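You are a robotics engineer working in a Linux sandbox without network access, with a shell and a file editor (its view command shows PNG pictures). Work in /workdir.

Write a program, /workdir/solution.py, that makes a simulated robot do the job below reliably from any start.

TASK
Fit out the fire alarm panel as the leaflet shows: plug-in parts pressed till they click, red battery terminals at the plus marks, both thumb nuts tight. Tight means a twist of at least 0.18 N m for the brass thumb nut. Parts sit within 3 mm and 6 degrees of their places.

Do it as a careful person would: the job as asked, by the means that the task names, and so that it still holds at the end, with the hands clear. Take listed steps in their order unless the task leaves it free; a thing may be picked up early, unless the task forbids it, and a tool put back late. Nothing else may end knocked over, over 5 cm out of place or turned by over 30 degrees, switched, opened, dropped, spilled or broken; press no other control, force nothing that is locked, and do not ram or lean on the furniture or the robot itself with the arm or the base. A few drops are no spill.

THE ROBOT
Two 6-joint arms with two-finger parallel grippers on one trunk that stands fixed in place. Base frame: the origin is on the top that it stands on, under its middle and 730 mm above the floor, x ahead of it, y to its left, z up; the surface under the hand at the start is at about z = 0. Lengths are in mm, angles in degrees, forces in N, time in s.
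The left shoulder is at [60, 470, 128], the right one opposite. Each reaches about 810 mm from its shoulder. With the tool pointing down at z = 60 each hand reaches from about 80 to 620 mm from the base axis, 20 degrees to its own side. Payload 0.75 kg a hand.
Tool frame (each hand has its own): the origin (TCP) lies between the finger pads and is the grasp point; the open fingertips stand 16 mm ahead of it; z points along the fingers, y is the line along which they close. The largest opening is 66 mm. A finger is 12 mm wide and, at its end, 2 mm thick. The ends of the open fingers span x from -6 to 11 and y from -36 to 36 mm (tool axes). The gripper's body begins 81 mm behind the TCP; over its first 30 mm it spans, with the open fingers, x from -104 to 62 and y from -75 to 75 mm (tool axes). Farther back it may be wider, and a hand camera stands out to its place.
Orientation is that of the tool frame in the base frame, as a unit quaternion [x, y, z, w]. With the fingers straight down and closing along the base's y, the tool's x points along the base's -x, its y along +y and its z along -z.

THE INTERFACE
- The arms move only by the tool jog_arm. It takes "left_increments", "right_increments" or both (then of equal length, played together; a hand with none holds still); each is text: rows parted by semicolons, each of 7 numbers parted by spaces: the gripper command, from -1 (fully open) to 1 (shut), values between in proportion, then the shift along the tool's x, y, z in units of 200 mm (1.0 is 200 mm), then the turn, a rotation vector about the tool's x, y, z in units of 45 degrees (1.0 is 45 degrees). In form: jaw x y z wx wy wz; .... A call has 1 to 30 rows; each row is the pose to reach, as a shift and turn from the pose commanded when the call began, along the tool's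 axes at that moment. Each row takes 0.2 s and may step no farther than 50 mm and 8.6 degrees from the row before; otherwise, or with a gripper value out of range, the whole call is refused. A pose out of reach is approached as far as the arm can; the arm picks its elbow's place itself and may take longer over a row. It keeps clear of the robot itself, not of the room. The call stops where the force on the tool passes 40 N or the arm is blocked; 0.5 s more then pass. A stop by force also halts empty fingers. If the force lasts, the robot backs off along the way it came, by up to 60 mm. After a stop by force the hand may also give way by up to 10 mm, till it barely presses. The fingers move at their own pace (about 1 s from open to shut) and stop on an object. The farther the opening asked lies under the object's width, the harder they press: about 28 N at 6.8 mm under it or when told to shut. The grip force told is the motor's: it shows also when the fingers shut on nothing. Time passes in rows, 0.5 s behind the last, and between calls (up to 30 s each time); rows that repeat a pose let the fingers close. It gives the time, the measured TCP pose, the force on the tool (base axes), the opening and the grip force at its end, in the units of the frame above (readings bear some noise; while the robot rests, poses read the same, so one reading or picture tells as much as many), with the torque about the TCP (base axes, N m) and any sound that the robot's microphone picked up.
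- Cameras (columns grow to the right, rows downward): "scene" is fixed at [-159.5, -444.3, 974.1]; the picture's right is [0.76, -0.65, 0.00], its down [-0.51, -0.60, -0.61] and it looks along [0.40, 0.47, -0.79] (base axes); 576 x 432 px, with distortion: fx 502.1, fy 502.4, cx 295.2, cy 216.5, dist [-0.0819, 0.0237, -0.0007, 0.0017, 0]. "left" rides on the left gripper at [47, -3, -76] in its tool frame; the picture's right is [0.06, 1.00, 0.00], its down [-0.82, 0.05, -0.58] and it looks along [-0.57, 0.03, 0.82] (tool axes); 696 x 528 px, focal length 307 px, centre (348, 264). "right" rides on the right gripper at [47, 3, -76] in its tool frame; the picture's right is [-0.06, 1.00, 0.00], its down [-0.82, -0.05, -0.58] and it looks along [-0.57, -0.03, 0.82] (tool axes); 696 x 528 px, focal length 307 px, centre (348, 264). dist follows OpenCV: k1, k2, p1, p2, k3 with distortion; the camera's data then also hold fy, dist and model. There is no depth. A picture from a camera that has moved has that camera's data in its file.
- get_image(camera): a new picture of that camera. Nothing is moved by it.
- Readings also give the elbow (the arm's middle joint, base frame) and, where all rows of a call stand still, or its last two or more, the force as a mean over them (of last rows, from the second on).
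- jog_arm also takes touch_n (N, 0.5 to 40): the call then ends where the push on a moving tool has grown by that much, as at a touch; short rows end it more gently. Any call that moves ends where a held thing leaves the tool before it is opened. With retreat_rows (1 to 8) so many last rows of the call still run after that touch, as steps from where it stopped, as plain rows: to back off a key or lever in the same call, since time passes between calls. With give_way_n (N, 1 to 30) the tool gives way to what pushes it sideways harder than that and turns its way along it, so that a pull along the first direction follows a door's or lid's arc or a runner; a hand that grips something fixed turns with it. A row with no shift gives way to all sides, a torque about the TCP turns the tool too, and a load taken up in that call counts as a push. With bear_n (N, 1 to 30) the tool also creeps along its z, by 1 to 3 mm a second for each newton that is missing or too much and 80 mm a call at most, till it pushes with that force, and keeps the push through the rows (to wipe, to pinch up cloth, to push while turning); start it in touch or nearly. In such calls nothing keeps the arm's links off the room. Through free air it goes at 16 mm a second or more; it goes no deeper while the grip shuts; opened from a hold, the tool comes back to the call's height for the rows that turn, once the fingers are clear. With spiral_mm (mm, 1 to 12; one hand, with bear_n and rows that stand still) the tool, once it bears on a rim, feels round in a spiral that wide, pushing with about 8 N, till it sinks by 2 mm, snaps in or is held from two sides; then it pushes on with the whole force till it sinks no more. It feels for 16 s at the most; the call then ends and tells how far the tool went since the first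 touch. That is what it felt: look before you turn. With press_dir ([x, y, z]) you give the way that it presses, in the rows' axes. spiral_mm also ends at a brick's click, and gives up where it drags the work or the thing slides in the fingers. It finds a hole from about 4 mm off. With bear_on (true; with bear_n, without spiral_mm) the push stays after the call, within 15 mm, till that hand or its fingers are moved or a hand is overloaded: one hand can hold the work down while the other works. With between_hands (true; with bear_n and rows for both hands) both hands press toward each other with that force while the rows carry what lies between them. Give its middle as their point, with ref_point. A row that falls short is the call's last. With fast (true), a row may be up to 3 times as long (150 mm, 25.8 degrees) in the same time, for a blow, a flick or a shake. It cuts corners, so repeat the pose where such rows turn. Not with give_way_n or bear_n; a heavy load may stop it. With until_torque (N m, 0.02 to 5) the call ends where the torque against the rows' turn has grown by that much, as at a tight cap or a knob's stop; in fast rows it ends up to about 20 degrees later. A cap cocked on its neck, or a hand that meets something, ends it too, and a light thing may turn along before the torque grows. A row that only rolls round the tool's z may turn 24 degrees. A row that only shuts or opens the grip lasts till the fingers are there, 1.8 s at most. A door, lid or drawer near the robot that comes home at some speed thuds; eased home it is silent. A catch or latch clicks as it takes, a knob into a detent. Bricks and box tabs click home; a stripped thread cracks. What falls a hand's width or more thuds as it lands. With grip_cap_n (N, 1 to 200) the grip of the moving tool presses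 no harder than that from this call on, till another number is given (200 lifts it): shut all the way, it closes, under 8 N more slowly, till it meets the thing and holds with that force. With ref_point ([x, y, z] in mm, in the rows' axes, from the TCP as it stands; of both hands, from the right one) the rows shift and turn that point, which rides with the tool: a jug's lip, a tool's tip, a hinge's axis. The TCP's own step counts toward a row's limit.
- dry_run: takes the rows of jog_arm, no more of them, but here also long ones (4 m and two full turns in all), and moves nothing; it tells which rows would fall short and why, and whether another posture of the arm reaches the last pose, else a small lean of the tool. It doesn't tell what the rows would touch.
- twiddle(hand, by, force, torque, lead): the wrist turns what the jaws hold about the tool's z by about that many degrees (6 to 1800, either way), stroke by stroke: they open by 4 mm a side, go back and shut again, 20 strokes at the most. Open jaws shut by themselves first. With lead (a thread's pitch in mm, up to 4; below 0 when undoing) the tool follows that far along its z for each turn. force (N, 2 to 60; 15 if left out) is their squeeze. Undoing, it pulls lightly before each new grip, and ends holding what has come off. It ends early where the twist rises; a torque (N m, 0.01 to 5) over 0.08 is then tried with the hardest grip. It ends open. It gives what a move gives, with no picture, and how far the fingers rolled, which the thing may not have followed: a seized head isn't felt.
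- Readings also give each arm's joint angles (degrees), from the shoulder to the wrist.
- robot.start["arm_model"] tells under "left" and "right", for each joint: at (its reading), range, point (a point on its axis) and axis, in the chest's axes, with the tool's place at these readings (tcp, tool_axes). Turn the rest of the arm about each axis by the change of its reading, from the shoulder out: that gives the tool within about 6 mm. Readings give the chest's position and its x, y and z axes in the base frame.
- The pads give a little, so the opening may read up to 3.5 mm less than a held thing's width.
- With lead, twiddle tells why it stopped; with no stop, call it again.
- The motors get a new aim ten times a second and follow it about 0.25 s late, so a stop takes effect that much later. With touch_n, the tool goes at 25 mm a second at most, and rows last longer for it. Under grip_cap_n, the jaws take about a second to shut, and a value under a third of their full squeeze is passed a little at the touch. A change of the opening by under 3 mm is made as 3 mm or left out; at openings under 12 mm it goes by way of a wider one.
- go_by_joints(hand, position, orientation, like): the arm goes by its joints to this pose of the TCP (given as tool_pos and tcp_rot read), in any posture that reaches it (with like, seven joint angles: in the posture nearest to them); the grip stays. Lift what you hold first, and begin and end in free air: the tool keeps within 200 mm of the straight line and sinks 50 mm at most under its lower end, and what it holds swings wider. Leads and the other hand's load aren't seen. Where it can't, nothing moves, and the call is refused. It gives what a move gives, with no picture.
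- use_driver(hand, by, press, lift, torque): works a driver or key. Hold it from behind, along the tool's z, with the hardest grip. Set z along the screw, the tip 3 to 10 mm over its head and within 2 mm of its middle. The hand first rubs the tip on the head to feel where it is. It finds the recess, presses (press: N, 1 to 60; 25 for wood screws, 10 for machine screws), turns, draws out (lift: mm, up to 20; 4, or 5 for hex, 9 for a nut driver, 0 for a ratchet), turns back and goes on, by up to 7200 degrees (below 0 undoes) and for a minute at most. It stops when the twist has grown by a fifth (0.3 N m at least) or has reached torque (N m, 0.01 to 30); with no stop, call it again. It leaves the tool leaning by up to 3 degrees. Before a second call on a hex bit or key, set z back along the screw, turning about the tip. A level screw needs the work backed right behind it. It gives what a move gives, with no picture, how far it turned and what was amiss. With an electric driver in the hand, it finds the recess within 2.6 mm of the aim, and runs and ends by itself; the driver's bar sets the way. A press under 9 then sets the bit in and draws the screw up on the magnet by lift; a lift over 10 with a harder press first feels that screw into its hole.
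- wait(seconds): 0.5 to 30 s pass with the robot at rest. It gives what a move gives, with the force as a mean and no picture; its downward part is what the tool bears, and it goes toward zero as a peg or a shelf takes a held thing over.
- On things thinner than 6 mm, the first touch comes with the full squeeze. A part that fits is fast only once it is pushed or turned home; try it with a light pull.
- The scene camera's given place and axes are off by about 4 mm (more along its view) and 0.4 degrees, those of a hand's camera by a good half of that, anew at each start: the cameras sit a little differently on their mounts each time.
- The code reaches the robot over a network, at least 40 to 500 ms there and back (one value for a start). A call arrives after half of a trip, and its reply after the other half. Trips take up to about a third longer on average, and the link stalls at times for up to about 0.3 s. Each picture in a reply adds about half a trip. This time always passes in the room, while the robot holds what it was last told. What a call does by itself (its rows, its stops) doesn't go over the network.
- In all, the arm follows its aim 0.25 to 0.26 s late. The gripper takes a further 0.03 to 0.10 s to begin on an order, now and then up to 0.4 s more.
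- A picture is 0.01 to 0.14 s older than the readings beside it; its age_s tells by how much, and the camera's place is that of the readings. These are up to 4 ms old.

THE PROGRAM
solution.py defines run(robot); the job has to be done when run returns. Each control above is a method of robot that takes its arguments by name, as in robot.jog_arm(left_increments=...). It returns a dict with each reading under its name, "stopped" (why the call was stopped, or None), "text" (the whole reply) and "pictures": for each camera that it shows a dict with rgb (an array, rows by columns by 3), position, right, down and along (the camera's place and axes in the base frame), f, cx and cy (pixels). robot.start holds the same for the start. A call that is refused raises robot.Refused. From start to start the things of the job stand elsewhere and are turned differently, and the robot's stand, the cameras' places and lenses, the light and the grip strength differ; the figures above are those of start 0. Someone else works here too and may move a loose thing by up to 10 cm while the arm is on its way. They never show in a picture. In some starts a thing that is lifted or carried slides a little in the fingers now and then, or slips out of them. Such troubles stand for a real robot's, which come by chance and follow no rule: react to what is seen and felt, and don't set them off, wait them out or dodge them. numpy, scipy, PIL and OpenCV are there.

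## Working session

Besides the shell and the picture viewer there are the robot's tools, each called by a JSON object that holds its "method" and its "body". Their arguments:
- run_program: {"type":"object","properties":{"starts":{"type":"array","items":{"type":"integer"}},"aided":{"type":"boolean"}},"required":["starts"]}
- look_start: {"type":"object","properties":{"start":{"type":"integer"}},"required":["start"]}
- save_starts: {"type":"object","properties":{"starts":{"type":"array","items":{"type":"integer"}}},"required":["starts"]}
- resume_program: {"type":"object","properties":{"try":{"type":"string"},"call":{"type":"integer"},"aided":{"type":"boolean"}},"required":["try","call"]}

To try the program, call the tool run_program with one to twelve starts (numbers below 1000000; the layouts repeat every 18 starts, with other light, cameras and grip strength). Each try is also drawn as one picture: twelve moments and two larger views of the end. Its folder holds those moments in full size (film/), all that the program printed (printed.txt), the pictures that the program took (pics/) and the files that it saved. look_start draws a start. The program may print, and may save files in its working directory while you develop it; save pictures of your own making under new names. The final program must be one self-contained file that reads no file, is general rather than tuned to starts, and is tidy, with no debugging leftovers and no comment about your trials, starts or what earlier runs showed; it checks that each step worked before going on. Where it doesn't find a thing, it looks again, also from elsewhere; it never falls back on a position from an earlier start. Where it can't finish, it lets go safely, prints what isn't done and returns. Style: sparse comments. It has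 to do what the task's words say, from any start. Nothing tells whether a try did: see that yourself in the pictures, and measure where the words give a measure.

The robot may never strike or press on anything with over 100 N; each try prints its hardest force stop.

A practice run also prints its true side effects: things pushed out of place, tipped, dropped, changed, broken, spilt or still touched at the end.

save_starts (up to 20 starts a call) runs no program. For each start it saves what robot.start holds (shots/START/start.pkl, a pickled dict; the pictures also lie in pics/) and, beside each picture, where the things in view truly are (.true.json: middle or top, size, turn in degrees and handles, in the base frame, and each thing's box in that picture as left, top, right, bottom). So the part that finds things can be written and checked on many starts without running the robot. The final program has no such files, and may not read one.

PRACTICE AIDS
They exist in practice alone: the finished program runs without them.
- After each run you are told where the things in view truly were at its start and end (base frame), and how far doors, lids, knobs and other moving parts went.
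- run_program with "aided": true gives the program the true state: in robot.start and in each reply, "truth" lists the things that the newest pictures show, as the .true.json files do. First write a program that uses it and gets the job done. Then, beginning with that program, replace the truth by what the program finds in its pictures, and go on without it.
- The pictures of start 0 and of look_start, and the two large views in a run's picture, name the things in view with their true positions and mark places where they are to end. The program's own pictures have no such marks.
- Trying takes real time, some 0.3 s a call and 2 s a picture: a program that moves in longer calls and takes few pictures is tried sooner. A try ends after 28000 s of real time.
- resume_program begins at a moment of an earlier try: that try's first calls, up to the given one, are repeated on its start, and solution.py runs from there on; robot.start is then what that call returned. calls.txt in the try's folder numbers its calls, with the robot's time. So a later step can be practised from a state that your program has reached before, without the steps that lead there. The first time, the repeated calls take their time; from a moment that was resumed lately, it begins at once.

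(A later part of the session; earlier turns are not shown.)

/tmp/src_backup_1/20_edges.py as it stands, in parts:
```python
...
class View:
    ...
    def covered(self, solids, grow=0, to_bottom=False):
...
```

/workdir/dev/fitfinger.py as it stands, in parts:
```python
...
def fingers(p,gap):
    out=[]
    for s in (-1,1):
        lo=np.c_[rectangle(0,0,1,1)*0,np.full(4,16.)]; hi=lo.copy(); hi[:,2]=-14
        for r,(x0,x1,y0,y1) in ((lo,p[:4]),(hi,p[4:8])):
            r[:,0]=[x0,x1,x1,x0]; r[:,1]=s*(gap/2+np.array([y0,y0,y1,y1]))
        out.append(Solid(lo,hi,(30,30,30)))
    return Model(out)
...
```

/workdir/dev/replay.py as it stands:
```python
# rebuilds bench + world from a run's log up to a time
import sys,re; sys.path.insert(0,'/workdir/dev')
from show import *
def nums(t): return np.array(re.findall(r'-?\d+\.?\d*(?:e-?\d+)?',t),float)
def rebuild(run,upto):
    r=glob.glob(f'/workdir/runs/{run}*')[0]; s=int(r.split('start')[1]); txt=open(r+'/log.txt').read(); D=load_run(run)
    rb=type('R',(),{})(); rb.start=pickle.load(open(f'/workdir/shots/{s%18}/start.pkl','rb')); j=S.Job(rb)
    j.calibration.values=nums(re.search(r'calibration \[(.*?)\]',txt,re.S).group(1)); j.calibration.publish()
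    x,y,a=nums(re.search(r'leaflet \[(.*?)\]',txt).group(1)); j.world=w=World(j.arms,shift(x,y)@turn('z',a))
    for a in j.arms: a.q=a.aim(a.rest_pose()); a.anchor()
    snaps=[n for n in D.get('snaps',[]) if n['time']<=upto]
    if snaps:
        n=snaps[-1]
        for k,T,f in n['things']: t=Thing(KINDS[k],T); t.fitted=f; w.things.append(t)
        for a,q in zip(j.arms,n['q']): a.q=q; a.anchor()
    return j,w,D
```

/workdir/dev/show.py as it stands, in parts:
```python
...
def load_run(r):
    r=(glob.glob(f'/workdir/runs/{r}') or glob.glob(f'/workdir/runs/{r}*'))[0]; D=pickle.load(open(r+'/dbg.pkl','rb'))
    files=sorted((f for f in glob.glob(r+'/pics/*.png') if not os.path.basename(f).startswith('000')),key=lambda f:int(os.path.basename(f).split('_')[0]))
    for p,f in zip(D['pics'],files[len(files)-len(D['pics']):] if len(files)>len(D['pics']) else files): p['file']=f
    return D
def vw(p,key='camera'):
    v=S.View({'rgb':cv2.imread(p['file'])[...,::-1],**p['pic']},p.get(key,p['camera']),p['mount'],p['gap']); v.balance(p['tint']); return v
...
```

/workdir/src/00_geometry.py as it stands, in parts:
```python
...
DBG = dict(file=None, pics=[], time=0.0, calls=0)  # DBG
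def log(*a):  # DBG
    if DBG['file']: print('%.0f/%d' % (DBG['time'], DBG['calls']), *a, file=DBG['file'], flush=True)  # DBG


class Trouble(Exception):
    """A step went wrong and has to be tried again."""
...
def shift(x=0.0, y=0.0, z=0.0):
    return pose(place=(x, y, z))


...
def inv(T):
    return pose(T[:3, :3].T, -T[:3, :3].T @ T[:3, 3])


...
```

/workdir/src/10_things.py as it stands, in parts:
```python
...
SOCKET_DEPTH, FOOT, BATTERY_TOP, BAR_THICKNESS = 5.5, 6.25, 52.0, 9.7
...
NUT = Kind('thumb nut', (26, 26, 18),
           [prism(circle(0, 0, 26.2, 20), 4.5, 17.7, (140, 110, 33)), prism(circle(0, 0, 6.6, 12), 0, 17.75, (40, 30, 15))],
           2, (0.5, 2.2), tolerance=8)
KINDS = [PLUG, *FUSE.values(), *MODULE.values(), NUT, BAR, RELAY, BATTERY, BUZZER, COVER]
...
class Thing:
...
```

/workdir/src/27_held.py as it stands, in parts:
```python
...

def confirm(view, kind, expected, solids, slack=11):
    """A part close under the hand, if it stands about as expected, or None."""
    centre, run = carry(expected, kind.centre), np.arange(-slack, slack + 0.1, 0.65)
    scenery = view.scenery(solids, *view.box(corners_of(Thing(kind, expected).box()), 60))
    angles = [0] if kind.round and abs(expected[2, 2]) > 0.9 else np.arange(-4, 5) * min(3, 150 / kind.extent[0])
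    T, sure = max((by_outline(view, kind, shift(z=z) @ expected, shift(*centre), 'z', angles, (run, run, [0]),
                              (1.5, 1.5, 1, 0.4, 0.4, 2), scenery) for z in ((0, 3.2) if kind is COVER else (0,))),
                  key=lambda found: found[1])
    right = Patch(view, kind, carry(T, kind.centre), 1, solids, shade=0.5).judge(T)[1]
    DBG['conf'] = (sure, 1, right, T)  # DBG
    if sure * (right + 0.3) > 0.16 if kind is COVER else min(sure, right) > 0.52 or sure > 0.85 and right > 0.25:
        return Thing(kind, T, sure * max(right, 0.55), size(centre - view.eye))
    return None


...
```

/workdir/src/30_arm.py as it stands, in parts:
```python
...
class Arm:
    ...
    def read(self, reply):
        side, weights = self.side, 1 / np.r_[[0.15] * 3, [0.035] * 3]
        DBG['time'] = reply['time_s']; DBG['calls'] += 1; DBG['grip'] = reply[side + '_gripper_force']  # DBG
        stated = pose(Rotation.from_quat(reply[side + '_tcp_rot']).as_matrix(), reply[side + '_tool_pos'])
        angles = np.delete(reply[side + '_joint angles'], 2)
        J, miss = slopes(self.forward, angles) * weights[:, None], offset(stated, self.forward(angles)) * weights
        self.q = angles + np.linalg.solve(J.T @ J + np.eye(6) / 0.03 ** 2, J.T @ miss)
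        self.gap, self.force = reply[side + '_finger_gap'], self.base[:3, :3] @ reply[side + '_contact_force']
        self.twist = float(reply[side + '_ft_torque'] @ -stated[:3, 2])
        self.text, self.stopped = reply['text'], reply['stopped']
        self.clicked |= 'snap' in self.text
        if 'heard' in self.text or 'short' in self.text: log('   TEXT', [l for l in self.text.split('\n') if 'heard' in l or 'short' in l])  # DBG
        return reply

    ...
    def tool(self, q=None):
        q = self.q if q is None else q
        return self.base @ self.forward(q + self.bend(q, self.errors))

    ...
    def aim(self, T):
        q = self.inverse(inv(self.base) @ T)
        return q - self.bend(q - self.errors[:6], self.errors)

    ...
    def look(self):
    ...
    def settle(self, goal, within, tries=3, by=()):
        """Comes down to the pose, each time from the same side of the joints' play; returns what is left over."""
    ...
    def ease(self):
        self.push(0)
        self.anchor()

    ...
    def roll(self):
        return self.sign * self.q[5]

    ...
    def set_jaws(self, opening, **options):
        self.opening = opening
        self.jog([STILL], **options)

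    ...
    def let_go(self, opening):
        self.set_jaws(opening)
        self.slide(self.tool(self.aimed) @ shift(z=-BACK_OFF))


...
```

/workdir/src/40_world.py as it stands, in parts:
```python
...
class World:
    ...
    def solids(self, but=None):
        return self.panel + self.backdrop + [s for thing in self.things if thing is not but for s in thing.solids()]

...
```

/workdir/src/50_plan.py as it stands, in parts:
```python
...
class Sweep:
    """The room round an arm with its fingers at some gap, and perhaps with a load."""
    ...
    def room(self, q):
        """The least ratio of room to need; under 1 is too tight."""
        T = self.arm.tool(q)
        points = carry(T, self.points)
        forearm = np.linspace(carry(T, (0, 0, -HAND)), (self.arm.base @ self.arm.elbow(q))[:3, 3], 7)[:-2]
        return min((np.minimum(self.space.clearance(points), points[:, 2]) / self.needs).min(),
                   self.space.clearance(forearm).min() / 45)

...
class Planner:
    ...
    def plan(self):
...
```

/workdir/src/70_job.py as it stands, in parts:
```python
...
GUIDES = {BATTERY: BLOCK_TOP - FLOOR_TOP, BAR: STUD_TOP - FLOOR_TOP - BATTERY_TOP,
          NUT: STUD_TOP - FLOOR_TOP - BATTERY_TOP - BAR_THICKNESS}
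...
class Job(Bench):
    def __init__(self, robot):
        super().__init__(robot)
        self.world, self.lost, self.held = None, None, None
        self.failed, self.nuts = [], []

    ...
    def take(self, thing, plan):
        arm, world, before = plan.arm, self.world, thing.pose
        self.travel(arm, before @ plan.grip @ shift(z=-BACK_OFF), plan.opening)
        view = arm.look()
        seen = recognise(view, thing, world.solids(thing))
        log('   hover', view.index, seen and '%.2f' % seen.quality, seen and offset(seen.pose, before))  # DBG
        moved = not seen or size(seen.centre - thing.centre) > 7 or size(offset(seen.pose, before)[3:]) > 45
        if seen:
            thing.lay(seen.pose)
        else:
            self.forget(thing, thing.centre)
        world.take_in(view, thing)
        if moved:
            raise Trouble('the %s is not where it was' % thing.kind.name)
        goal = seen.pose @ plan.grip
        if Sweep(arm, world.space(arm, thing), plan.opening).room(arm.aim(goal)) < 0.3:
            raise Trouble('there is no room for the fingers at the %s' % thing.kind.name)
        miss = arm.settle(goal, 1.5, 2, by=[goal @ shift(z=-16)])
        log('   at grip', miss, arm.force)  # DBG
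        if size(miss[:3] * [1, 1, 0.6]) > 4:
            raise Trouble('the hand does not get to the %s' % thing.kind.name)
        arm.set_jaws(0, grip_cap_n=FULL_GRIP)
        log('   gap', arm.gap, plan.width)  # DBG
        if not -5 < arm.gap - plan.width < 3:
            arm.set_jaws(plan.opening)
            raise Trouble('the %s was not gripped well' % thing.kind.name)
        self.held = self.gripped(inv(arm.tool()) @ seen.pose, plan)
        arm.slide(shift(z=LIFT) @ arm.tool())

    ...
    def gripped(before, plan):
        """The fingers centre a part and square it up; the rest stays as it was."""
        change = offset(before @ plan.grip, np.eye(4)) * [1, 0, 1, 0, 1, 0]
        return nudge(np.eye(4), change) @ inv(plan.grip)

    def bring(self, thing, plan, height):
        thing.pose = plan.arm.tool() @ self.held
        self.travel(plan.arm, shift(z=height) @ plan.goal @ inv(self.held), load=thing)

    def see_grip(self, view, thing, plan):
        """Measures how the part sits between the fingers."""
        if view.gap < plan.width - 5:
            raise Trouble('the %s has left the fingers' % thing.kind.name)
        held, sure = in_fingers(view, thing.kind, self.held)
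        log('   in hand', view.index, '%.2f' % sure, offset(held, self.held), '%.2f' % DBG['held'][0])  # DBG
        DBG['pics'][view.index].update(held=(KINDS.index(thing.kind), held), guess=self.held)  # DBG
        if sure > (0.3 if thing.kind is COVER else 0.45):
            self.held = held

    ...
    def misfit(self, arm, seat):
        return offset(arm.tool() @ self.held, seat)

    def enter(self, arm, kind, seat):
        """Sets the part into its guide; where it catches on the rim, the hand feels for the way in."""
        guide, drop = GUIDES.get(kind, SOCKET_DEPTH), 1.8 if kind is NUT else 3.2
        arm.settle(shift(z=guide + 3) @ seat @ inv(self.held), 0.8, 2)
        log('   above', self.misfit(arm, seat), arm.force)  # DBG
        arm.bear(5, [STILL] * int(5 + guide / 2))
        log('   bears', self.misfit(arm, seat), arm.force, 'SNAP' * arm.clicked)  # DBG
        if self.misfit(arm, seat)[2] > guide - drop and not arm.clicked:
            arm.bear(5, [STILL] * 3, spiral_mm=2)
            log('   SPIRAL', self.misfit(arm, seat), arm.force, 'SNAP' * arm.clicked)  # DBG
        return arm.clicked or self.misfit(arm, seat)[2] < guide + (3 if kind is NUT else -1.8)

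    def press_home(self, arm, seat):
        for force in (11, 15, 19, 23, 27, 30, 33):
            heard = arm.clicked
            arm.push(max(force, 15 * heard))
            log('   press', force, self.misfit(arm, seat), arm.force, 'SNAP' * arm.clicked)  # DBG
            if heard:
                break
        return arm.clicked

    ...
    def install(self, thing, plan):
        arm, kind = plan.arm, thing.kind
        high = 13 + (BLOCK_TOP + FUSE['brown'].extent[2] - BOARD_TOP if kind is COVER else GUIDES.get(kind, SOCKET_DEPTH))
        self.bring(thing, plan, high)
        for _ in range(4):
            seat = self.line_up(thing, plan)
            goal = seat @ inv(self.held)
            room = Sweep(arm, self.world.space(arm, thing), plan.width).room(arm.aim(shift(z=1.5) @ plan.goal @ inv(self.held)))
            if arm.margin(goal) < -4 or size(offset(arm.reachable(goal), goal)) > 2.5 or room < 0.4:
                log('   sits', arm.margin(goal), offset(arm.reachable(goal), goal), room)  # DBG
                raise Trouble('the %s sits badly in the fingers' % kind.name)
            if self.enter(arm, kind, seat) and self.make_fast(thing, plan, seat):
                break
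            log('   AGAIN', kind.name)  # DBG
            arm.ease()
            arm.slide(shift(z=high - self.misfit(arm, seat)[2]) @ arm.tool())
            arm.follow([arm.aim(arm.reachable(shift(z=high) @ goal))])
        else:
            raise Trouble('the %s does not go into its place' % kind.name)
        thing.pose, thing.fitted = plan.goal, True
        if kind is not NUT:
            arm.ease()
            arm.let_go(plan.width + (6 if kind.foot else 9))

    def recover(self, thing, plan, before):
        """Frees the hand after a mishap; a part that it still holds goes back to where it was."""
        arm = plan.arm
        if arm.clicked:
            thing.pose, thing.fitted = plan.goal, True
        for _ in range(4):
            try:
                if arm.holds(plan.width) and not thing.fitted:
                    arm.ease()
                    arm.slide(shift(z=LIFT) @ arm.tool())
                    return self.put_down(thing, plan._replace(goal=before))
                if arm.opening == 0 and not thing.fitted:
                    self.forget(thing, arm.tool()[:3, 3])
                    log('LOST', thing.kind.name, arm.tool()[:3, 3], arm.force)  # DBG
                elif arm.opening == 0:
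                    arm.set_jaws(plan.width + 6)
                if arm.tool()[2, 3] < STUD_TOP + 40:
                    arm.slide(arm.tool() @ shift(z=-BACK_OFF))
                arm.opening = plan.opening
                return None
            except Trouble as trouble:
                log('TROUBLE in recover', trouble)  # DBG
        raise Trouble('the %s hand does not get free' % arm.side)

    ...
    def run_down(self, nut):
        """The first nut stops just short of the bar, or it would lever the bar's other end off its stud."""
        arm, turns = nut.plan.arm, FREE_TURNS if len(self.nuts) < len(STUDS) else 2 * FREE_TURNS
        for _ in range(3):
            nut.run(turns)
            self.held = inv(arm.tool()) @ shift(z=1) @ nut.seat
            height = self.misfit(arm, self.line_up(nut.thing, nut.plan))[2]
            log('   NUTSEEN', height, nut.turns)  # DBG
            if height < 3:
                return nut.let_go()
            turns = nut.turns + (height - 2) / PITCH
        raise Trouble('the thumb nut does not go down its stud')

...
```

```bash
cd /workdir; export OMP_NUM_THREADS=1 OPENBLAS_NUM_THREADS=1
cat > /tmp/t_alike.py <<'E'
import sys,re; sys.path.insert(0,'/workdir/dev')
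from replay import *
def alike(a,b,kind,held):
    inside = a.covered(Thing(kind, a.tool @ held).solids()) & a.free
    inside = cv2.erode(inside.astype(np.uint8), np.ones((9, 9), np.uint8)) > 0
    marks = []
    for view in (a, b):
        grey = np.log(view.image.mean(2) + 10)
        marks.append((cv2.GaussianBlur(grey, (0, 0), 1.2) - cv2.GaussianBlur(grey, (0, 0), 2.0))[inside])
    return np.corrcoef(marks)[0, 1]
for r in sorted(glob.glob('/workdir/runs/017*')):
    D=load_run(os.path.basename(r)); P=D['pics']; out=[]
    for i in range(len(P)-1):
        if 'held' in P[i] and 'held' in P[i+1] and P[i]['held'][0]==P[i+1]['held'][0]:
            k=KINDS[P[i]['held'][0]]; a,b=vw(P[i]),vw(P[i+1])
            b2=vw(P[i]); b2.image=np.roll(b.image,2,0)
            out.append('%d %s %.2f/%.2f'%(i,k.name.split()[-1][:4],alike(a,b,k,P[i]['held'][1]),alike(a,b2,k,P[i]['held'][1])))
    print(r[-4:],' | '.join(out))
E
python3 /tmp/t_alike.py
```

```text
1818 41 fuse 0.97/0.35 | 82 batt 0.51/-0.18 | 85 batt 0.77/-0.15 | 88 bar 0.31/0.17 | 91 nut 0.19/-0.01 | 94 nut 0.02/0.04
1819 90 batt 0.92/0.19 | 93 batt 0.96/0.01 | 96 bar 0.20/0.09 | 99 nut 0.00/0.03 | 102 nut -0.14/-0.05
1820 42 fuse 0.28/0.26 | 43 fuse 0.44/0.23 | 44 fuse 0.16/-0.07 | 45 fuse 0.06/0.11 | 91 batt 0.51/0.53 | 94 batt 0.91/0.08 | 97 bar 0.12/0.11 | 100 nut 0.07/-0.01 | 103 nut 0.10/0.12
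1821 45 fuse 0.99/0.36 | 75 modu 0.99/0.51 | 76 modu 0.98/0.49 | 120 batt 0.78/0.17 | 123 batt 0.73/0.18 | 126 bar 0.04/-0.01 | 129 nut -0.01/0.06 | 132 nut 0.40/0.44
1822 46 fuse 0.99/0.25 | 99 batt 0.73/-0.13 | 102 batt 0.92/-0.00 | 105 bar 0.10/0.08 | 108 nut 0.11/0.12 | 112 nut -0.01/-0.07
1823 75 modu 0.97/0.53 | 76 modu 0.96/0.53 | 95 batt 0.94/0.20 | 98 batt 0.96/0.17 | 101 bar 0.15/0.18 | 104 nut 0.04/0.09 | 107 nut -0.05/0.14
1824 81 modu 0.97/0.48 | 82 modu 0.98/0.48 | 83 modu 0.98/0.48 | 84 modu 0.96/0.47 | 102 cove 0.18/0.16 | 105 batt 0.88/0.10 | 108 batt 0.89/0.04 | 111 bar 0.28/0.23 | 118 nut 0.51/0.20 | 121 nut -0.05/-0.08
1825 93 batt 0.94/0.01 | 96 batt 0.95/-0.05 | 99 bar 0.27/0.23 | 102 nut -0.05/-0.07 | 105 nut -0.07/-0.05
1826 
1827 93 batt 0.92/0.13 | 96 batt 0.80/0.29 | 99 bar 0.09/0.05 | 102 nut 0.08/0.04 | 105 nut 0.01/0.03
1828 26 plug 0.95/0.67 | 51 fuse 0.97/0.32 | 52 fuse 0.98/0.35 | 96 batt 0.86/-0.30 | 99 batt 0.95/0.11 | 102 bar 0.18/0.14 | 105 nut -0.16/-0.06 | 108 nut -0.19/0.56 | 109 nut -0.22/-0.10 | 110 nut 0.02/0.01
1829 81 batt 0.12/0.73 | 84 batt 0.74/-0.23 | 87 bar 0.19/0.17 | 90 nut 0.03/0.07 | 93 nut 0.19/0.18
```

```bash
cd /workdir; grep -B7 -A3 "pop" runs/017_start1819/log.txt | cut -c1-200; cat runs/017*/log.txt | grep "heard" | sed 's/.*heard/heard/' | sort | uniq -c; grep -h "TEXT" runs/017*/log.txt | grep -v "heard\|first touch" | sed 's/.*TEXT//; s/[0-9.]\+/N/g' | cut -c1-260 | sort | uniq -c
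```

```text
1068/438    TEXT ['the left tool went since the first touch: [-1.3, 1.5, -3.5]']
1068/438    SPIRAL [-1.13  1.16  1.34  0.12  0.99  0.28] [ 0.5 -0.5 -0.6] 
1070/439    press 11 [-1.46  1.62  1.12  0.09  1.13  0.41] [ 1.83 -3.38 16.  ] 
1071/440    press 15 [-1.19  1.33  1.01  0.14  1.17  0.37] [-2.44  3.98 14.1 ] 
1073/441    TEXT ['heard: snap']
1073/441    press 19 [-1.28  1.52  0.09  0.08  1.05  0.39] [ 2.34 -4.18 18.5 ] SNAP
1074/442    press 23 [-1.28  1.52  0.09  0.08  1.05  0.39] [ 1.31 -0.59 22.7 ] SNAP
1080/445    TEXT ['heard: pop']
1080/445 PLAN green zone module left cost 1.5 46.0 60.0 [-211.67  334.77    9.  ] (0, 1, 0) -> [-170.  314.    0.] False [ 27.   9. 135.  15.  72.  20.] [ 80.  14. 133. -46.  77. 153.]
1080/445    way 0 1.0
1086/446    TEXT ['heard: snap']
      1 heard: pop']
    175 heard: snap']
      8  ["left hand out of reach, approached as far as the arm can: row N (row N: the arm would meet the robot's body; short by N mm and N degrees)"]
```

```bash
cd /workdir; grep -B4 "does not get to" runs/017*/log.txt | grep "PLAN\|at grip\|TROUBLE" | sed 's/runs.017_start//; s/  */ /g' | cut -c1-220; for r in 1824 1826 1827 1828; do awk '/PLAN/{p=$0} /does not get to/{print p}' runs/017_start$r/log.txt | sed 's/  */ /g' | cut -c1-220; done
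```

```text
1824/log.txt-509/204 at grip [ 13.26 11.48 -22.48 -0.26 0.69 -0.1 ] [ 0.02 -1.2 1. ]
1824/log.txt:509/204 TROUBLE the hand does not get to the brown fuse
1824/log.txt-519/209 at grip [ 14.38 12.85 -22.11 0.04 0.21 0.05] [-0.11 0.5 1.2 ]
1824/log.txt:519/209 TROUBLE the hand does not get to the brown fuse
1826/log.txt-1158/409 at grip [-0.07 1.25 8.21 0.35 0.11 0.18] [0.28 1.8 0.9 ]
1826/log.txt:1158/409 TROUBLE the hand does not get to the buzzer
1827/log.txt-1121/483 at grip [ 0.55 2.37 5.4 0.18 -0.21 0.85] [ 0.9 -0.19 11.4 ]
1827/log.txt:1121/483 TROUBLE the hand does not get to the yellow zone module
1827/log.txt-1140/489 at grip [ 1.91 2.45 4.55 -0.02 -0.57 0.48] [0.98 1.31 6.7 ]
1827/log.txt:1140/489 TROUBLE the hand does not get to the yellow zone module
1828/log.txt-1329/527 at grip [-2.22 -3.28 -5.81 0.29 0.02 -0.09] [ 0.5 -0.4 0.8]
1828/log.txt:1329/527 TROUBLE the hand does not get to the yellow zone module
1828/log.txt-1338/532 at grip [-1.58 -2.88 -6. 0.05 -0.12 0.24] [ 1. -1.1 1.6]
1828/log.txt:1338/532 TROUBLE the hand does not get to the yellow zone module
499/200 PLAN brown fuse left cost 2.6 23.0 37.0 [-184.39 209.91 6. ] (0, 1, 0) -> [-170. 114. 0.] False [ 91. -3. 152. -33. 64. -29.] [ 96. 15. 133. -43. 75. 152.]
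511/205 PLAN brown fuse left cost 5.5 23.0 37.0 [-185.08 208.9 6. ] (0, 1, 0) -> [-170. 114. 0.] False [ 91. -3. 152. -33. 64. -28.] [ 96. 15. 133. -43. 75. 152.]
1136/403 PLAN buzzer right cost 0.1 22.0 36.0 [-195. 89. 13.] (0, 0, 1) -> [ 12. -20. 9.8] True [75. 54. 41. 4. 85. -6.] [ 51. 50. 46. 4. 84. -10.]
1104/478 PLAN yellow zone module left cost 1.6 46.0 60.0 [228.47 411.1 9. ] (0, 1, 0) -> [241.33 426.42 9. ] False [ 6. 51. 48. 1. 82. 136.] [ 6. 51. 48. 1. 82. 50.]
1122/484 PLAN yellow zone module left cost 2.3 46.0 60.0 [226.96 411.53 9. ] (0, 1, 0) -> [239.82 426.86 9. ] False [ 3. 44. 61. 8. 68. -48.] [ 3. 57. 37. 9. 93. -132.]
1315/523 PLAN yellow zone module left cost 2.2 18.0 32.0 [-189.91 363.27 23. ] (1, 0, 0) -> [-145. 314. 0.] False [ -4. -6. 151. 36. 62. 30.] [ 64. 21. 120. -28. 86. 154.]
1330/528 PLAN yellow zone module left cost 5.2 18.0 32.0 [-188.53 362.95 23. ] (1, 0, 0) -> [-145. 314. 0.] False [ -3. -6. 151. 36. 62. 30.] [ 64. 21. 120. -28. 86. 154.]
```

```bash
cd /workdir; for r in runs/017*; do awk -v r=${r: -4} '/PLAN/{on=($0 ~ /thumb nut/ && $0 ~ /True/)} on && /above|bears|SPIRAL|AGAIN|NUTSEEN/{print r, $0} on && /pull/{p=$3} on && /regrip/ && p!=""{print r, "  last pull", p; p=""}' $r/log.txt; done | sed 's/  */ /g; s/\] \[.*//' | awk '{ if ($3=="above") printf "\n%s ", $1; $1=""; $2=""; printf "%s |", substr($0,1,34)}' | sed 's/  */ /g' | cut -c1-200
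```

```text
1818 above [ 0.58 -0.63 11.87 -0.04 - | bears [-0.02 -0.21 5.56 0.08 -0. | pull 1.2717558520422472 | NUTSEEN 0.9599343624527563 5.298 |
1818 above [ 0.39 0.27 10.41 0.11 0.1 | bears [ 0.27 -0.21 3.56 0.05 0.3 | pull -0.00672644980164705 | NUTSEEN -1.2659234449869388 6.10 |
1819 above [ 0.12 -2.54 8.74 0.17 0.3 | bears [ 0.29 -2.04 8.79 0.27 0.2 | TEXT ['the right tool went since | SPIRAL [-0.51 -0.16 5.05 -0.62 0 | pull 0.19659284093683027 | NUTSEEN 0.14966063042393785 
1819 above [-0.39 0.41 11.97 -0.02 -0 | bears [-0.09 0.23 5.49 0.06 -0.1 | pull 0.17666447507198768 | NUTSEEN -1.3611780891799015 6.20 |
1820 above [-0.98 0.01 8.74 -0.09 -0. | bears [-0.05 0.42 5.37 0.23 -0.3 | pull 0.07223952119556998 | NUTSEEN 0.5559088106041798 5.298 |
1820 above [ 0.5 0.07 11.89 0.3 -0.17 | bears [ 0.13 0.93 5.24 0.43 -0.4 | pull -0.04410294946836757 | NUTSEEN -0.04737851981882102 6.0 |
1821 above [ 0.03 -1.74 9.11 -0.09 0. | bears [-0.28 0.04 5.64 0.46 -0.2 | pull -0.030466869243355177 | NUTSEEN 0.18602220773631473 5.29 |
1821 above [-0.15 0.02 11.45 -0.1 -0. | bears [-1.13 0.55 4.76 -0.02 -0. | pull 0.20468738151706134 | NUTSEEN -0.9653610981942933 6.20 |
1822 above [ 0.48 0.37 11.16 0.33 0.0 | bears [-0.23 0.01 5.31 0.27 0.14 | pull 0.21846434710619178 | NUTSEEN 0.3010740639151237 5.298 |
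1822 above [ 0.51 0.45 11.17 -0.07 -0 | bears [ 0.63 0.8 7.1 -0.04 -0.15 | TEXT ['the right tool went since | SPIRAL [-0.83 -0.21 3.38 0.24 0. | pull 0.06579707119169598 | NUTSEEN -0.3717096640546913 
1823 above [-1.06 -0.54 10.42 -0.36 - | bears [-0.67 -0.41 4.75 -0.21 -0 | pull 0.09284041858975911 | NUTSEEN 0.6966212124506228 5.298 |
1823 above [-0.29 0.14 11.23 0.09 0.1 | bears [-0.47 -0.27 3.2 0.11 0.3 | pull 0.06425325059694842 | NUTSEEN -2.414600248105785 6.565 |
1824 above [-0.38 0.32 10.04 -0.22 0. | bears [-0.13 1.12 5.66 -0.23 0.1 | pull -0.01721930113245662 | NUTSEEN 0.2741892627805811 5.298 |
1824 above [ 0.63 1.05 12.66 -0.03 -0 | bears [-0.38 0.69 5.84 -0.23 -0. | pull 0.07612208773321072 | NUTSEEN -0.5593608181624035 6.12 |
1825 above [-0.64 -1.21 8.56 -0.53 0. | bears [-0.39 0.12 5.38 -0.09 0.2 | pull 0.12586945175115716 | NUTSEEN 0.35870746688408417 5.29 |
1825 above [ 0.19 -0.15 10.2 -0.04 -0 | bears [-0.13 -0.06 4.52 -0. -0.1 | pull 0.20807091040376235 | NUTSEEN -1.1121002182013342 6.14 |
1827 above [-1.46 0.41 8.79 -0.31 0.4 | bears [-0.84 -0.19 4.49 -0.28 0. | pull 0.16172586347386186 | NUTSEEN -0.10032394502395903 5.2 |
1827 above [ 0.4 -1.13 13.11 0.14 -0. | bears [-0.78 -0.06 3.95 0.24 -0. | pull 0.33116934404475273 | NUTSEEN -1.761733445705687 6.109 |
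1828 above [ 1.23 -0.99 8.96 -0.37 0. | bears [ 1.52 0.36 8.72 -0.07 0.0 | TEXT ['the right tool went since | SPIRAL [-0.53 -0.36 5.17 -0.59 0 | pull 0.07200227420224792 | NUTSEEN -0.16412982946229704
1828 above [ 1.64 -1.03 10.9 -0.19 0. | bears [ 1.88 -1.68 6.04 -0.1 -0. | AGAIN thumb nut |
1828 above [ 1.12 -1.63 12.37 0.04 0. | bears [ 2.27 -1.19 5.41 0.39 -0. | AGAIN thumb nut |
1828 above [-1.91 1.46 11.08 -0.21 0. | bears [-1.46 0.95 6.8 -0.21 0.31 | SPIRAL [-0.94 -0.15 2.95 0.05 0. | pull 0.22963397868318225 | NUTSEEN -1.2828458818331683 6.19 |
1829 above [-1.42 0.25 11.65 -0.1 0.2 | bears [-1.5 0.6 7.48 0.1 0.12 -0 | SPIRAL [-1.54 -0.45 4.28 -0.18 0 | pull 0.04770519191103517 | NUTSEEN 0.38729728039578504 5.29 |
1829 above [-0.39 -0.67 11.08 0.16 -0 | bears [-1.21 -0.14 3.76 0.18 -0. | pull 0.14891573948980863 | NUTSEEN -1.3352005100284288 6.16 |
```

```bash
cd /workdir; for r in runs/01[4-7]*; do awk -v r=${r: -4} '/PLAN/{p=$0} /gap /{g=$1} /stopped:|left the fingers/{s=$0} /LOST/{print r, "P", p; print "    grip at", g, s; print "   ", $0; want=1} want && /new /{print "   ", $0; want=0}' $r/log.txt; done | sed 's/  */ /g' | cut -c1-150
```

```text
art0 P 885/382 PLAN thumb nut right cost 0.0 26.0 40.0 [-197.31 -65.45 9. ] (0, 0, 1) -> [ 0. -155. 65.8] True [72. 30. 86. 3. 64. 10.] [ 47. 30. 74. 
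 grip at 894/387 1025/425 stopped: stopped in row 7 (right hand): the held thing left the tool; the commanded pose is now the measured one
 1025/425 LOST thumb nut [ 0.36 -163.95 89.44] [-0.3 -1.2 2. ]
art1 P 532/211 PLAN blue zone module left cost 0.9 18.0 32.0 [-204.33 180.73 20. ] (0, 0, 1) -> [55. 12. 9.8] True [ 68. 0. 131. -8. 41. 7.] [ 54. 58.
 grip at 543/215 546/217 stopped: stopped in row 6 (left hand): the held thing left the tool; the commanded pose is now the measured one
 546/217 LOST blue zone module [-120.58 101.6 82.15] [-1.01 1.59 -0.9 ]
 552/220 new blue zone module [-168.56 133.36 20. ] (0, 0, 1) 0.69 []
rt10 P 348/142 PLAN thumb nut right cost 0.0 26.0 40.0 [-150.53 -139.21 9. ] (0, 0, 1) -> [ 0. -50. 65.8] True [ 63. 16. 110. -3. 54. 1.] [ 53. 40. 56
 grip at 358/147 387/155 stopped: stopped in row 6 (right hand): the held thing left the tool; the commanded pose is now the measured one
 387/155 LOST thumb nut [ 13.45 -64.17 92.98] [ 0.2 -1.2 -0.5]
rt11 P 359/123 PLAN thumb nut right cost 0.0 26.0 40.0 [-166.8 -123.53 9. ] (0, 0, 1) -> [ 0. -50. 65.8] True [ 67. 17. 109. -5. 54. 15.] [ 54. 40. 56
 grip at 370/127 402/135 stopped: stopped in row 6 (right hand): the held thing left the tool; the commanded pose is now the measured one
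 402/135 LOST thumb nut [ 14.28 -63.78 93.26] [-1.49 -1.41 -0.7 ]
rt11 P 806/249 PLAN thumb nut right cost 0.0 26.0 40.0 [-230.11 -140.03 9. ] (0, 0, 1) -> [ 0. -50. 65.8] True [ 75. 12. 118. -5. 50. -5.] [ 54. 40. 5
 grip at 817/254 832/261 stopped: stopped in row 6 (right hand): the held thing left the tool; the commanded pose is now the measured one
 832/261 LOST thumb nut [ 14.38 -59.72 99.24] [1.89 2.11 0.6 ]
rt13 P 392/143 PLAN thumb nut left cost 0.0 26.0 40.0 [-153.28 -84.05 9. ] (0, 0, 1) -> [ 0. -50. 65.8] True [70. 34. 81. -3. 66. -7.] [53. 40. 57. -3
 grip at 412/149 441/157 stopped: stopped in row 7 (left hand): the held thing left the tool; the commanded pose is now the measured one
 441/157 LOST thumb nut [-18.21 -59.13 87.59] [-2.22 3.09 -1.1 ]
 582/203 new buzzer [-123.01 79.98 11. ] (0, 1, 0) 0.74 []
art2 P 283/119 PLAN thumb nut right cost 0.0 26.0 40.0 [ -90.16 -204.16 9. ] (0, 0, 1) -> [ 0. -50. 65.8] True [ 48. 13. 116. 0. 52. -8.] [52. 39. 57.
 grip at 291/123 320/131 stopped: stopped in row 6 (right hand): the held thing left the tool; the commanded pose is now the measured one
 320/131 LOST thumb nut [ 16.81 -62.07 88.6 ] [1.9 1.3 0.5]
art4 P 362/144 PLAN thumb nut right cost 0.0 26.0 40.0 [-159.79 -93.76 9. ] (0, 0, 1) -> [ 0. -50. 65.8] True [ 66. 20. 103. 1. 54. 9.] [ 52. 38. 59. 
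 grip at 372/149 393/157 stopped: stopped in row 7 (right hand): the held thing left the tool; the commanded pose is now the measured one
 393/157 LOST thumb nut [ 17.23 -60.39 91.97] [1.59 2.21 0. ]
 466/185 new relay [-49.54 162.03 14. ] (1, 0, 0) 0.43 []
art5 P 597/254 PLAN thumb nut right cost 0.0 26.0 40.0 [-171.82 -183.23 9. ] (0, 0, 1) -> [ 0. -155. 65.8] True [ 61. 8. 122. -1. 51. 2.] [44. 24. 85.
 grip at 608/259 631/267 stopped: stopped in row 7 (right hand): the held thing left the tool; the commanded pose is now the measured one
 631/267 LOST thumb nut [ 13.55 -170.31 91.77] [1.39 1.91 0.1 ]
1800 P 213/91 PLAN thumb nut right cost 0.1 26.0 40.0 [-150.79 -80.32 9. ] (0, 0, 1) -> [ 0. -50. 65.8] True [66. 31. 86. 3. 64. 6.] [ 54. 53. 32. 3. 
 grip at 222/96 256/106 stopped: stopped in row 1 (right hand): the held thing left the tool; the commanded pose is now the measured one
 256/106 LOST thumb nut [ 0.39 -46.09 107.24] [ 4.1 4.5 -0.6]
 644/237 new terminal plug [-131.78 99.46 7.5 ] (0, 1, 0) 0.84 []
1806 P 160/56 PLAN battery right cost 2.0 24.0 38.0 [ 17.24 -349.75 26. ] (0, 0, 1) -> [ 0. -125. 4.1] True [ 44. 25. 90. 0. 72. -10.] [ 66. 42. 60. -
 grip at 172/61 177/63 stopped: stopped in row 13 (right hand): the held thing left the tool; the commanded pose is now the measured one
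 177/63 LOST battery [ 22.2 -245.15 140.85] [0.8 0.11 0.9 ]
 187/67 new battery [ 14.02 -248.12 26. ] (0, 0, 1) 0.84 []
1819 P 1112/457 PLAN green zone module left cost 0.3 18.0 32.0 [-170. 314. 20.] (0, 0, 1) -> [55. 52. 9.8] True [ 46. -9. 141. -6. 50. 3.] [49. 54. 38
 grip at 1127/462 1130/464 stopped: stopped in row 6 (left hand): the held thing left the tool; the commanded pose is now the measured one
 1130/464 LOST green zone module [-89.33 225.65 91.62] [-1.01 1.29 -0.3 ]
 1135/467 new green zone module [-132.76 270.83 20. ] (0, 0, 1) 0.40 []
1819 P 1188/484 PLAN yellow zone module left cost 1.3 46.0 60.0 [ 48.36 247.89 9. ] (0, 1, 0) -> [ 55. 264. 0.] False [17. 34. 90. 29. 73. 57.] [ 8. 2
 grip at 1198/488 1200/490 stopped: stopped in row 1 (left hand): the held thing left the tool; the commanded pose is now the measured one
 1200/490 LOST yellow zone module [ 52.03 256.72 41.75] [-0. 0.3 -1.8]
 1205/493 new yellow zone module [ 49.71 244.83 9. ] (0, 1, 0) 0.93 []
1820 P 820/358 PLAN buzzer left cost 2.3 22.0 36.0 [-270. 214. 11.] (0, 1, 0) -> [-195. 114. 0.] False [ 48. 6. 139. 44. 56. 45.] [ 96. 20. 125. -72. 
 grip at 846/364 850/366 stopped: stopped in row 6 (left hand): the held thing left the tool; the commanded pose is now the measured one
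 850/366 LOST buzzer [-260.73 225.52 105.12] [-1.6 0.8 -0.8]
 855/369 new buzzer [-265.08 224.7 13. ] (0, 0, -1) 0.79 []
1821 P 1539/674 PLAN battery right cost 1.9 24.0 38.0 [ 15.27 -230.79 26. ] (0, 0, 1) -> [ 0. -80. 4.1] True [29. 22. 96. 7. 64. 71.] [47. 45. 56. 4. 
 grip at 1559/679 1562/681 stopped: stopped in row 5 (right hand): the held thing left the tool; the commanded pose is now the measured one
 1562/681 LOST battery [ 31.48 -247.19 134.69] [-0.31 1. -1.1 ]
 1662/709 new battery [ 146.18 -284.96 26. ] (0, 0, 1) 0.77 []
1826 P 747/254 PLAN brown fuse left cost 1.1 23.0 37.0 [-120. 364. 6.] (0, 1, 0) -> [-95. 339. 0.] False [ -3. 6. 138. 38. 62. 35.] [ 58. 21. 122. -42
 grip at 767/259 769/261 stopped: stopped in row 1 (left hand): the held thing left the tool; the commanded pose is now the measured one
 769/261 LOST brown fuse [-118.78 376.61 38.42] [-1. 0.39 -1.6 ]
 775/264 new brown fuse [-120.06 371.9 6. ] (0, 1, 0) 0.89 []
1828 P 1292/514 PLAN yellow zone module left cost 0.9 46.0 60.0 [-148.97 248.48 9. ] (0, 1, 0) -> [-148.97 248.48 0. ] False [ 33. 21. 114. 24. 77. 24
 grip at 1302/518 1309/520 stopped: stopped in row 22 (left hand): the held thing left the tool; the commanded pose is now the measured one
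 1309/520 LOST yellow zone module [-163.2 277.93 67.05] [ 0.1 -1. 1. ]
 1315/523 new yellow zone module [-189.91 363.27 23. ] (1, 0, 0) 0.78 []
```

```bash
cd /workdir; python3 - <<'E'
import re
def sub(f,a,b):
    t=open(f).read(); assert t.count(a)==1,(f,a,t.count(a)); open(f,'w').write(t.replace(a,b))
J='src/70_job.py'
sub('src/30_arm.py',"        self.clicked |= 'snap' in self.text\n","""        if 'snap' in self.text or 'pop' in self.text:
            self.clicked = self.text.rfind('snap') > self.text.rfind('pop')
""")
sub('src/27_held.py',"def confirm(view",'''def sits_alike(before, view, kind, held):
    """Whether the markings of a held part lie just where they did in an earlier picture."""
    inside = before.covered(Thing(kind, before.tool @ held).solids()) & before.free
    inside = cv2.erode(inside.astype(np.uint8), np.ones((9, 9), np.uint8)) > 0
    greys = [np.log(image.mean(2) + 10) for image in (before.image, view.image)]
    marks = [(cv2.GaussianBlur(grey, (0, 0), 1.2) - cv2.GaussianBlur(grey, (0, 0), 2))[inside] for grey in greys]
    return inside.sum() > 100 and np.corrcoef(marks)[0, 1] > 0.65


def confirm(view''')
sub(J,"self.world, self.lost, self.held = None, None, None","self.world, self.lost, self.held, self.lifted = None, None, None, None")
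sub(J,"""        goal = seen.pose @ plan.grip
        if Sweep(arm, world.space(arm, thing), plan.opening).room(arm.aim(goal)) < 0.3:
            raise Trouble('there is no room for the fingers at the %s' % thing.kind.name)
        miss = arm.settle(goal, 1.5, 2, by=[goal @ shift(z=-16)])
""","""        if Sweep(arm, world.space(arm, thing), plan.opening).room(arm.aim(thing.pose @ plan.grip)) < 0.3:
            raise Trouble('there is no room for the fingers at the %s' % thing.kind.name)
        goal = seen.pose @ plan.grip
        miss = arm.settle(goal, 1.5, 2, by=[goal @ shift(z=-16)])
""")
sub(J,"self.held = self.gripped(inv(arm.tool()) @ seen.pose, plan)","self.held, self.lifted = self.gripped(inv(arm.tool()) @ seen.pose, plan), None")
sub(J,'''        """Measures how the part sits between the fingers."""
        if view.gap < plan.width - 5:
            raise Trouble('the %s has left the fingers' % thing.kind.name)
''','''        """Measures how the part sits between the fingers, unless it looks as it did over the plain table."""
        if view.gap < plan.width - 5:
            raise Trouble('the %s has left the fingers' % thing.kind.name)
        if self.lifted:
            before, self.held = self.lifted
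            if sits_alike(before, view, thing.kind, self.held):
                log('   alike', view.index)  # DBG
                return
''')
sub(J,'''    def enter(self, arm, kind, seat):
        """Sets the part into its guide; where it catches on the rim, the hand feels for the way in."""
        guide, drop = GUIDES.get(kind, SOCKET_DEPTH), 1.8 if kind is NUT else 3.2
''','''    def enter(self, arm, kind, seat, attempt):
        """Sets the part into its guide; where it catches on the rim, the hand feels for the way in."""
        guide, drop = GUIDES.get(kind, SOCKET_DEPTH), 1.8 if kind is NUT else 3.2
        arm.clicked = False
''')
sub(J,"if self.misfit(arm, seat)[2] > guide - drop and not arm.clicked:","if (attempt or self.misfit(arm, seat)[2] > guide - drop) and not arm.clicked:")
sub(J,"< guide + (3 if kind is NUT else -1.8)","< guide + (3 if kind is NUT else attempt - 1.8)")
sub(J,"""            if heard:
                break
""","""            if heard or self.misfit(arm, seat)[2] < -5:
                break
""")
sub(J,"""        self.bring(thing, plan, high)
        for _ in range(4):
""","""        view = arm.look()
        self.see_grip(view, thing, plan)
        self.lifted = view, self.held
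        self.bring(thing, plan, high)
        for attempt in range(4):
""")
sub(J,"self.enter(arm, kind, seat) and","self.enter(arm, kind, seat, attempt) and")
sub(J,"""        if kind is not NUT:
            arm.ease()
            arm.let_go(plan.width + (6 if kind.foot else 9))
""",'''        if kind is not NUT:
            self.release(thing, plan, seat)

    def release(self, thing, plan, seat):
        """Lets go of a fitted part; one that is heard to pop loose meanwhile is pressed home again."""
        arm, space, clicked = plan.arm, self.world.space(plan.arm, thing), plan.arm.clicked
        opening = next((gap for gap in (plan.width + 14, plan.width + 10) if Sweep(arm, space, gap).room(arm.q) > 1),
                       plan.width + (6 if thing.kind.foot else 9))
        log('   opens', opening - plan.width)  # DBG
        for again in (True, True, False):
            arm.ease()
            grip = arm.tool()
            arm.let_go(opening)
            if arm.clicked == clicked or not again:
                break
            arm.settle(shift(z=2) @ grip, 1.5, 2, by=[grip @ shift(z=-16)])
            arm.set_jaws(0)
            self.press_home(arm, seat)
        if clicked and not arm.clicked:
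            print('The %s may not be latched.' % thing.kind.name)
''')
sub(J,"""        if arm.clicked:
            thing.pose""","""        if arm.clicked and plan.final:
            thing.pose""")
sub(J,"self.held = inv(arm.tool()) @ shift(z=1) @ nut.seat","self.held, self.lifted = inv(arm.tool()) @ shift(z=1) @ nut.seat, None")
E
cat dev/t_smoke.py; cat src/25_detect.py
```

```text
import sys; sys.path.insert(0,'/workdir/dev')
from fake import *
s=int(sys.argv[1]); j,r=fake_job(S.Lab if hasattr(S,'Lab') else S.Job,s); j.probe=True
S.DBG['file']=sys.stdout if 'v' in sys.argv else None
class V: index=0; gap=66
S.Arm.look=lambda self: V()
S.recognise=lambda view,thing,solids: Thing(thing.kind,thing.pose)
S.World.take_in=lambda *a: None
S.Job.see_grip=lambda *a: None
S.Job.line_up=lambda self,thing,plan: plan.goal
tk=S.Job.take
def take(self,thing,plan): r.width=plan.width; tk(self,thing,plan)
S.Job.take=take
jg=r.jog_arm
def jog(left_increments=None,right_increments=None,**k):
    side='left' if left_increments else 'right'; t=left_increments or right_increments
    rows=np.array([x.split() for x in t.split(';')],float); assert len(rows)<=30,len(rows)
    if np.abs(rows[:,1:6]).max()==0 and rows[:,6].any():
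        assert np.abs(np.diff(np.r_[0,rows[:,6]*45])).max()<24
        stop='until_torque' in k and 'bear_n' not in k and (k['until_torque']>.15 or len(j.nuts)>1 and j.nuts[1].turns>5); r.T[side]=r.T[side]@turn('z',rows[-1,6]*45 if not stop else 5); r.t+=.2*len(rows)+.8; o=r.reply(side,rows[-1,0]); o['stopped']='torque' if stop else None; o[side+'_ft_torque']=np.array([0,0,.3]); return o
    if 'bear_n' in k: r.T[side]=r.T[side]@shift(z=8 if len(rows)<10 else 14 if len(rows)<12 else 20)
    o=jg(left_increments,right_increments)
    if 'bear_n' not in k and len(rows)<8 and 0: pass
    o['text']='snap' if len(rows)<9 else ''; return o
r.jog_arm=jog
ph=S.Arm.push
def push(self,f):
    T=r.T[self.side]; ph(self,f); r.T[self.side]=T; self.read(r.reply(self.side,1,'snap')); self.ordered=T
S.Arm.push=push
for kind,seat in [SEATS[i] for i in (0,7,14,15,17,18,19)]:
    j.fit(kind,seat); print(kind.name,r.t,r.n)
j.tighten(); print(r.t,r.n); j.stand_clear()
# ---------------------------------------------------------------- recognising loose parts

def likeness(rgb, colour, light, sheen=0.0, tolerance=4.0):
    """How well pixels fit a surface of this colour under some light in that range, from 0 to 1."""
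    colour = np.array(colour, np.float32)
    level, hue = rgb.mean(-1), colour - colour.mean()
    tinge = rgb - level[..., None]
    lit = np.clip(tinge @ hue / (hue @ hue) if size(hue) > 20 else level / colour.mean(), *light)
    rest = level - lit * colour.mean()
    rest -= np.clip(rest, -5 - sheen / 4, sheen)
    off = ((tinge - lit[..., None] * hue) ** 2).sum(-1) / (tolerance + 0.13 * lit * size(hue)) ** 2
    return np.exp(-0.5 * (off + (rest / 6) ** 2))


def surface(rgb, kind, solid, facing_up, shade=1.0):
    if kind is COVER:
        blue = (rgb[..., 2] - rgb[..., 0]) / (rgb.mean(-1) + 1)
        tinted = np.clip((blue - 0.015) / 0.04, 0, 1) * likeness(rgb, solid.colour, (0.5, 1.3), 0, 12)
        return np.maximum(tinted, 0.8 * (rgb.min(-1) > 185))
    if max(solid.colour) < 80 and solid is not kind.solids[0]:
        return likeness(rgb, solid.colour, (0.25, 1.9 if facing_up else 1.3), 5, 6)
    if kind is NUT and facing_up:
        glare = (rgb[..., 1] > 195) & (rgb[..., 0] - rgb[..., 2] > 55)
        return np.maximum(likeness(rgb, solid.colour, (shade * kind.light[0], kind.light[1]), kind.sheen, kind.tolerance), glare)
    light = kind.light if facing_up else (0.27 * kind.light[0], 0.7 * kind.light[1] - 0.25 * (kind is RELAY))
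    sheen = kind.sheen if solid is kind.solids[0] else 60
    return likeness(rgb, solid.colour, (shade * light[0], light[1]), sheen if facing_up else 0.6 * sheen, kind.tolerance)


def bare(rgb, kind):
    return 1 - surface(rgb, kind, kind.solids[0], True) if kind is COVER else likeness(rgb, TABLE, (0.6, 1.1), 0, 5)


class Patch:
    """A piece of a picture round a place, with the evidence for each of a kind's surfaces."""

    def __init__(self, view, kind, place, slack, solids, shade=1.0):
        self.view, self.kind, self.model = view, kind, Model(kind.solids)
        radius = size(kind.extent) / 2
        cube = np.array(list(itertools.product((-1, 1), repeat=3))) * 0.8
        inner, outer = view.box(place + cube * (radius + 2)), view.box(place + cube * (radius + 2 + slack))
        self.step = max(np.sqrt(np.prod(inner[1] - inner[0])) / (46 if radius < 40 else 80), 1)
        self.rim = int(np.clip((inner[0] - outer[0]).max() / self.step, 1, 40))
        count = np.minimum(((inner[1] - inner[0]) / self.step).astype(int), 160) + 2 * self.rim
        self.pixels = inner[0] + (np.stack(np.meshgrid(*map(np.arange, count)), -1) - self.rim) * self.step
        self.scenery = view.scenery(solids, *outer)
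        self.shown = view.sample(self.pixels, np.pad(view.free[1:-1, 1:-1], 1).astype(np.float32))[..., 0] > 0.5
        ground = self.shown.copy()
        if self.scenery:
            depth = self.scenery.cast(view, np.eye(4), self.pixels.reshape(-1, 2))[2].reshape(ground.shape)
            ground &= depth > 1e8
            self.shown &= depth > carry(inv(view.camera), place)[2] - 3
        rgb = view.sample(self.pixels, view.soft)
        greys = rgb[ground & (np.ptp(rgb, axis=2) < 0.09 * rgb.mean(2)) & (rgb.mean(2) > 68)]
        self.rgb = rgb = rgb * (TABLE / np.median(greys, 0) if len(greys) > 0.15 * ground.size else np.ones(3))
        self.likes = np.array([surface(rgb, kind, solid, up, shade) for solid in kind.solids for up in (False, True)])
        other = np.maximum(bare(rgb, kind), 0.35)
        gains = self.likes - other
        self.gains = (np.concatenate([gains, -np.maximum(gains[:2].max(0), 0)[None] * ground]) * self.shown)

    def window(self, maps):
        return maps[..., self.rim:-self.rim, self.rim:-self.rim]

    def labels(self, T):
        """Which surface each pixel of the window would show; the last label is a band round the part."""
        pixels = self.pixels[self.rim:-self.rim, self.rim:-self.rim]
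        solid, face, _ = self.model.cast(self.view, T, pixels.reshape(-1, 2))
        labels = np.where(solid < 0, -1, 2 * solid + (self.model.normals @ T[2, :3] > 0.7)[face])
        labels = labels.reshape(pixels.shape[:2])
        band = cv2.dilate((labels >= 0).astype(np.uint8), np.ones((7, 7), np.uint8)) > 0
        return np.where(band & (labels < 0), len(self.gains) - 1, labels)

    def slide(self, T, level):
        """The best score within the slack, and the pose that has it: as high as before, or as far from the camera."""
        labels = self.labels(T)
        scores = sum(cv2.matchTemplate(gain.astype(np.float32), (labels == i).astype(np.float32), cv2.TM_CCORR)
                     for i, gain in enumerate(self.gains))
        row, column = np.unravel_index(scores.argmax(), scores.shape)
        centre = carry(T, self.kind.centre)
        pixel = self.view.project(centre) + (np.array([column, row]) - self.rim) * self.step
        place = self.view.at_height(pixel, centre[2]) if level else \
            self.view.eye + unit(self.view.rays(pixel)) * size(centre - self.view.eye)
        return scores.max(), shift(*(place - centre)) @ T

    def judge(self, T):
        """The score, the share of the part that looks right, the share of it in view, and the spill round it."""
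        labels, shown = self.labels(T), self.window(self.shown)
        body, band = (labels >= 0) & (labels < len(self.likes)), labels == len(self.likes)
        gains = np.take_along_axis(self.window(self.gains), np.maximum(labels, 0)[None], 0)[0] * (labels >= 0)
        likes = np.take_along_axis(self.window(self.likes), np.clip(labels, 0, len(self.likes) - 1)[None], 0)[0]
        core = (cv2.erode(body.astype(np.uint8), np.ones((3, 3), np.uint8)) > 0) & shown
        if core.sum() < 12:
            return 0, 0, 0, 1
        return gains.sum(), likes[core].mean(), shown[body].mean(), -gains[band].mean()


def rests_of(kind):
    if kind is BAR:
        return [(UPRIGHT, 180), ((0, 1, 0), 180)]
    if kind is BATTERY:
        return [(up, 360) for up in (UPRIGHT, (0, 1, 0), (1, 0, 0), (-1, 0, 0))]
    if kind is COVER:
        return [(UPRIGHT, 180)]
    if kind.round:
        return [(UPRIGHT, 1), ((0, 1, 0), 360), ((0, 0, -1), 1)]
    return [(UPRIGHT, 180), ((0, 1, 0), 360), ((1, 0, 0), 360), ((0, 0, -1), 180)]


def locate(view, kind, guesses, slack, solids, spread=(4, 4, 1.0, 0.4, 0.4, 6), level=True):
    """The part near one of the guessed poses, or None."""
    place = np.mean([carry(T, kind.centre) for T in guesses], 0)
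    patch = Patch(view, kind, place, slack, solids)
    centred, found = Model([solid.moved(shift(*-kind.centre)) for solid in kind.solids]), []
    ranked, tried = sorted((patch.slide(T, level) for T in guesses), key=lambda item: -item[0]), collections.Counter()
    for score, T in ranked:
        up = Thing(kind, T).up
        if score <= 0 or tried[up] > 2 or score < (0.8 if tried[up] else 0.6) * ranked[0][0]:
            continue
        tried[up] += 1
        reaches = np.maximum(np.array([3, 2, 1.2, 1, 1]) * patch.step, 2).round()
        fit = Fit(centred, view, T @ shift(*kind.centre), spread, reaches, max(patch.step * 1.5, 2.5), patch.scenery)
        T = fit.pose @ shift(*-kind.centre)
        score, right, shown, spill = patch.judge(T)
        found.append((score * fit.share, T, fit.share, right, shown, spill))
    DBG['last'] = (0, 0, 0, 0, patch, guesses[0], [])  # DBG
    if not found:
        return None
    _, T, share, right, shown, spill = max(found, key=lambda item: item[0])
    DBG['last'] = (share, right, shown, spill, patch, T, [f[0] for f in found])  # DBG
    if share < 0.55 or right < 0.5 or shown < 0.55 or spill > (0.3 if kind is BATTERY else 0.17):
        return None
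    return Thing(kind, T, share * right * shown * (1 - spill), size(view.eye - place))


def blobs(view, kind, ground):
    """Places where the kind's colour shows in about the right amount."""
    ground = ground[::2, ::2]
    rgb, mask = view.even[::2, ::2][ground], np.zeros(ground.shape, np.uint8)
    mask[ground] = np.maximum(*(surface(rgb, kind, kind.solids[0], up) for up in (False, True))) - bare(rgb, kind) > 0.4
    _, _, stats, middles = cv2.connectedComponentsWithStats(cv2.morphologyEx(mask, cv2.MORPH_OPEN, np.ones((2, 2), np.uint8)))
    a, b, c = sorted(kind.extent)
    for area, middle in zip(stats[1:, 4], middles[1:] * 2):
        place = view.at_height(middle, a * 0.7)
        ray = carry(inv(view.camera), place)
        area *= (2 * ray[2] / view.f) ** 2 * ray[2] / size(ray)
        if 0.25 * a * c < area < 1.3 * (a * b + b * c + a * c) and size(ray) < 420:
            yield place


def search(view, kind, place, solids):
    step = 7.5 if kind.extent[0] > 60 else 15
    guesses = [shift(*place[:2]) @ turn('z', yaw) @ kind.resting(up)
               for up, span in rests_of(kind) for yaw in np.arange(0, span, step)]
    DBG['searches'] = DBG.get('searches', 0) + 1  # DBG
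    return locate(view, kind, guesses, 8 + 0.2 * kind.extent[0], solids)
```

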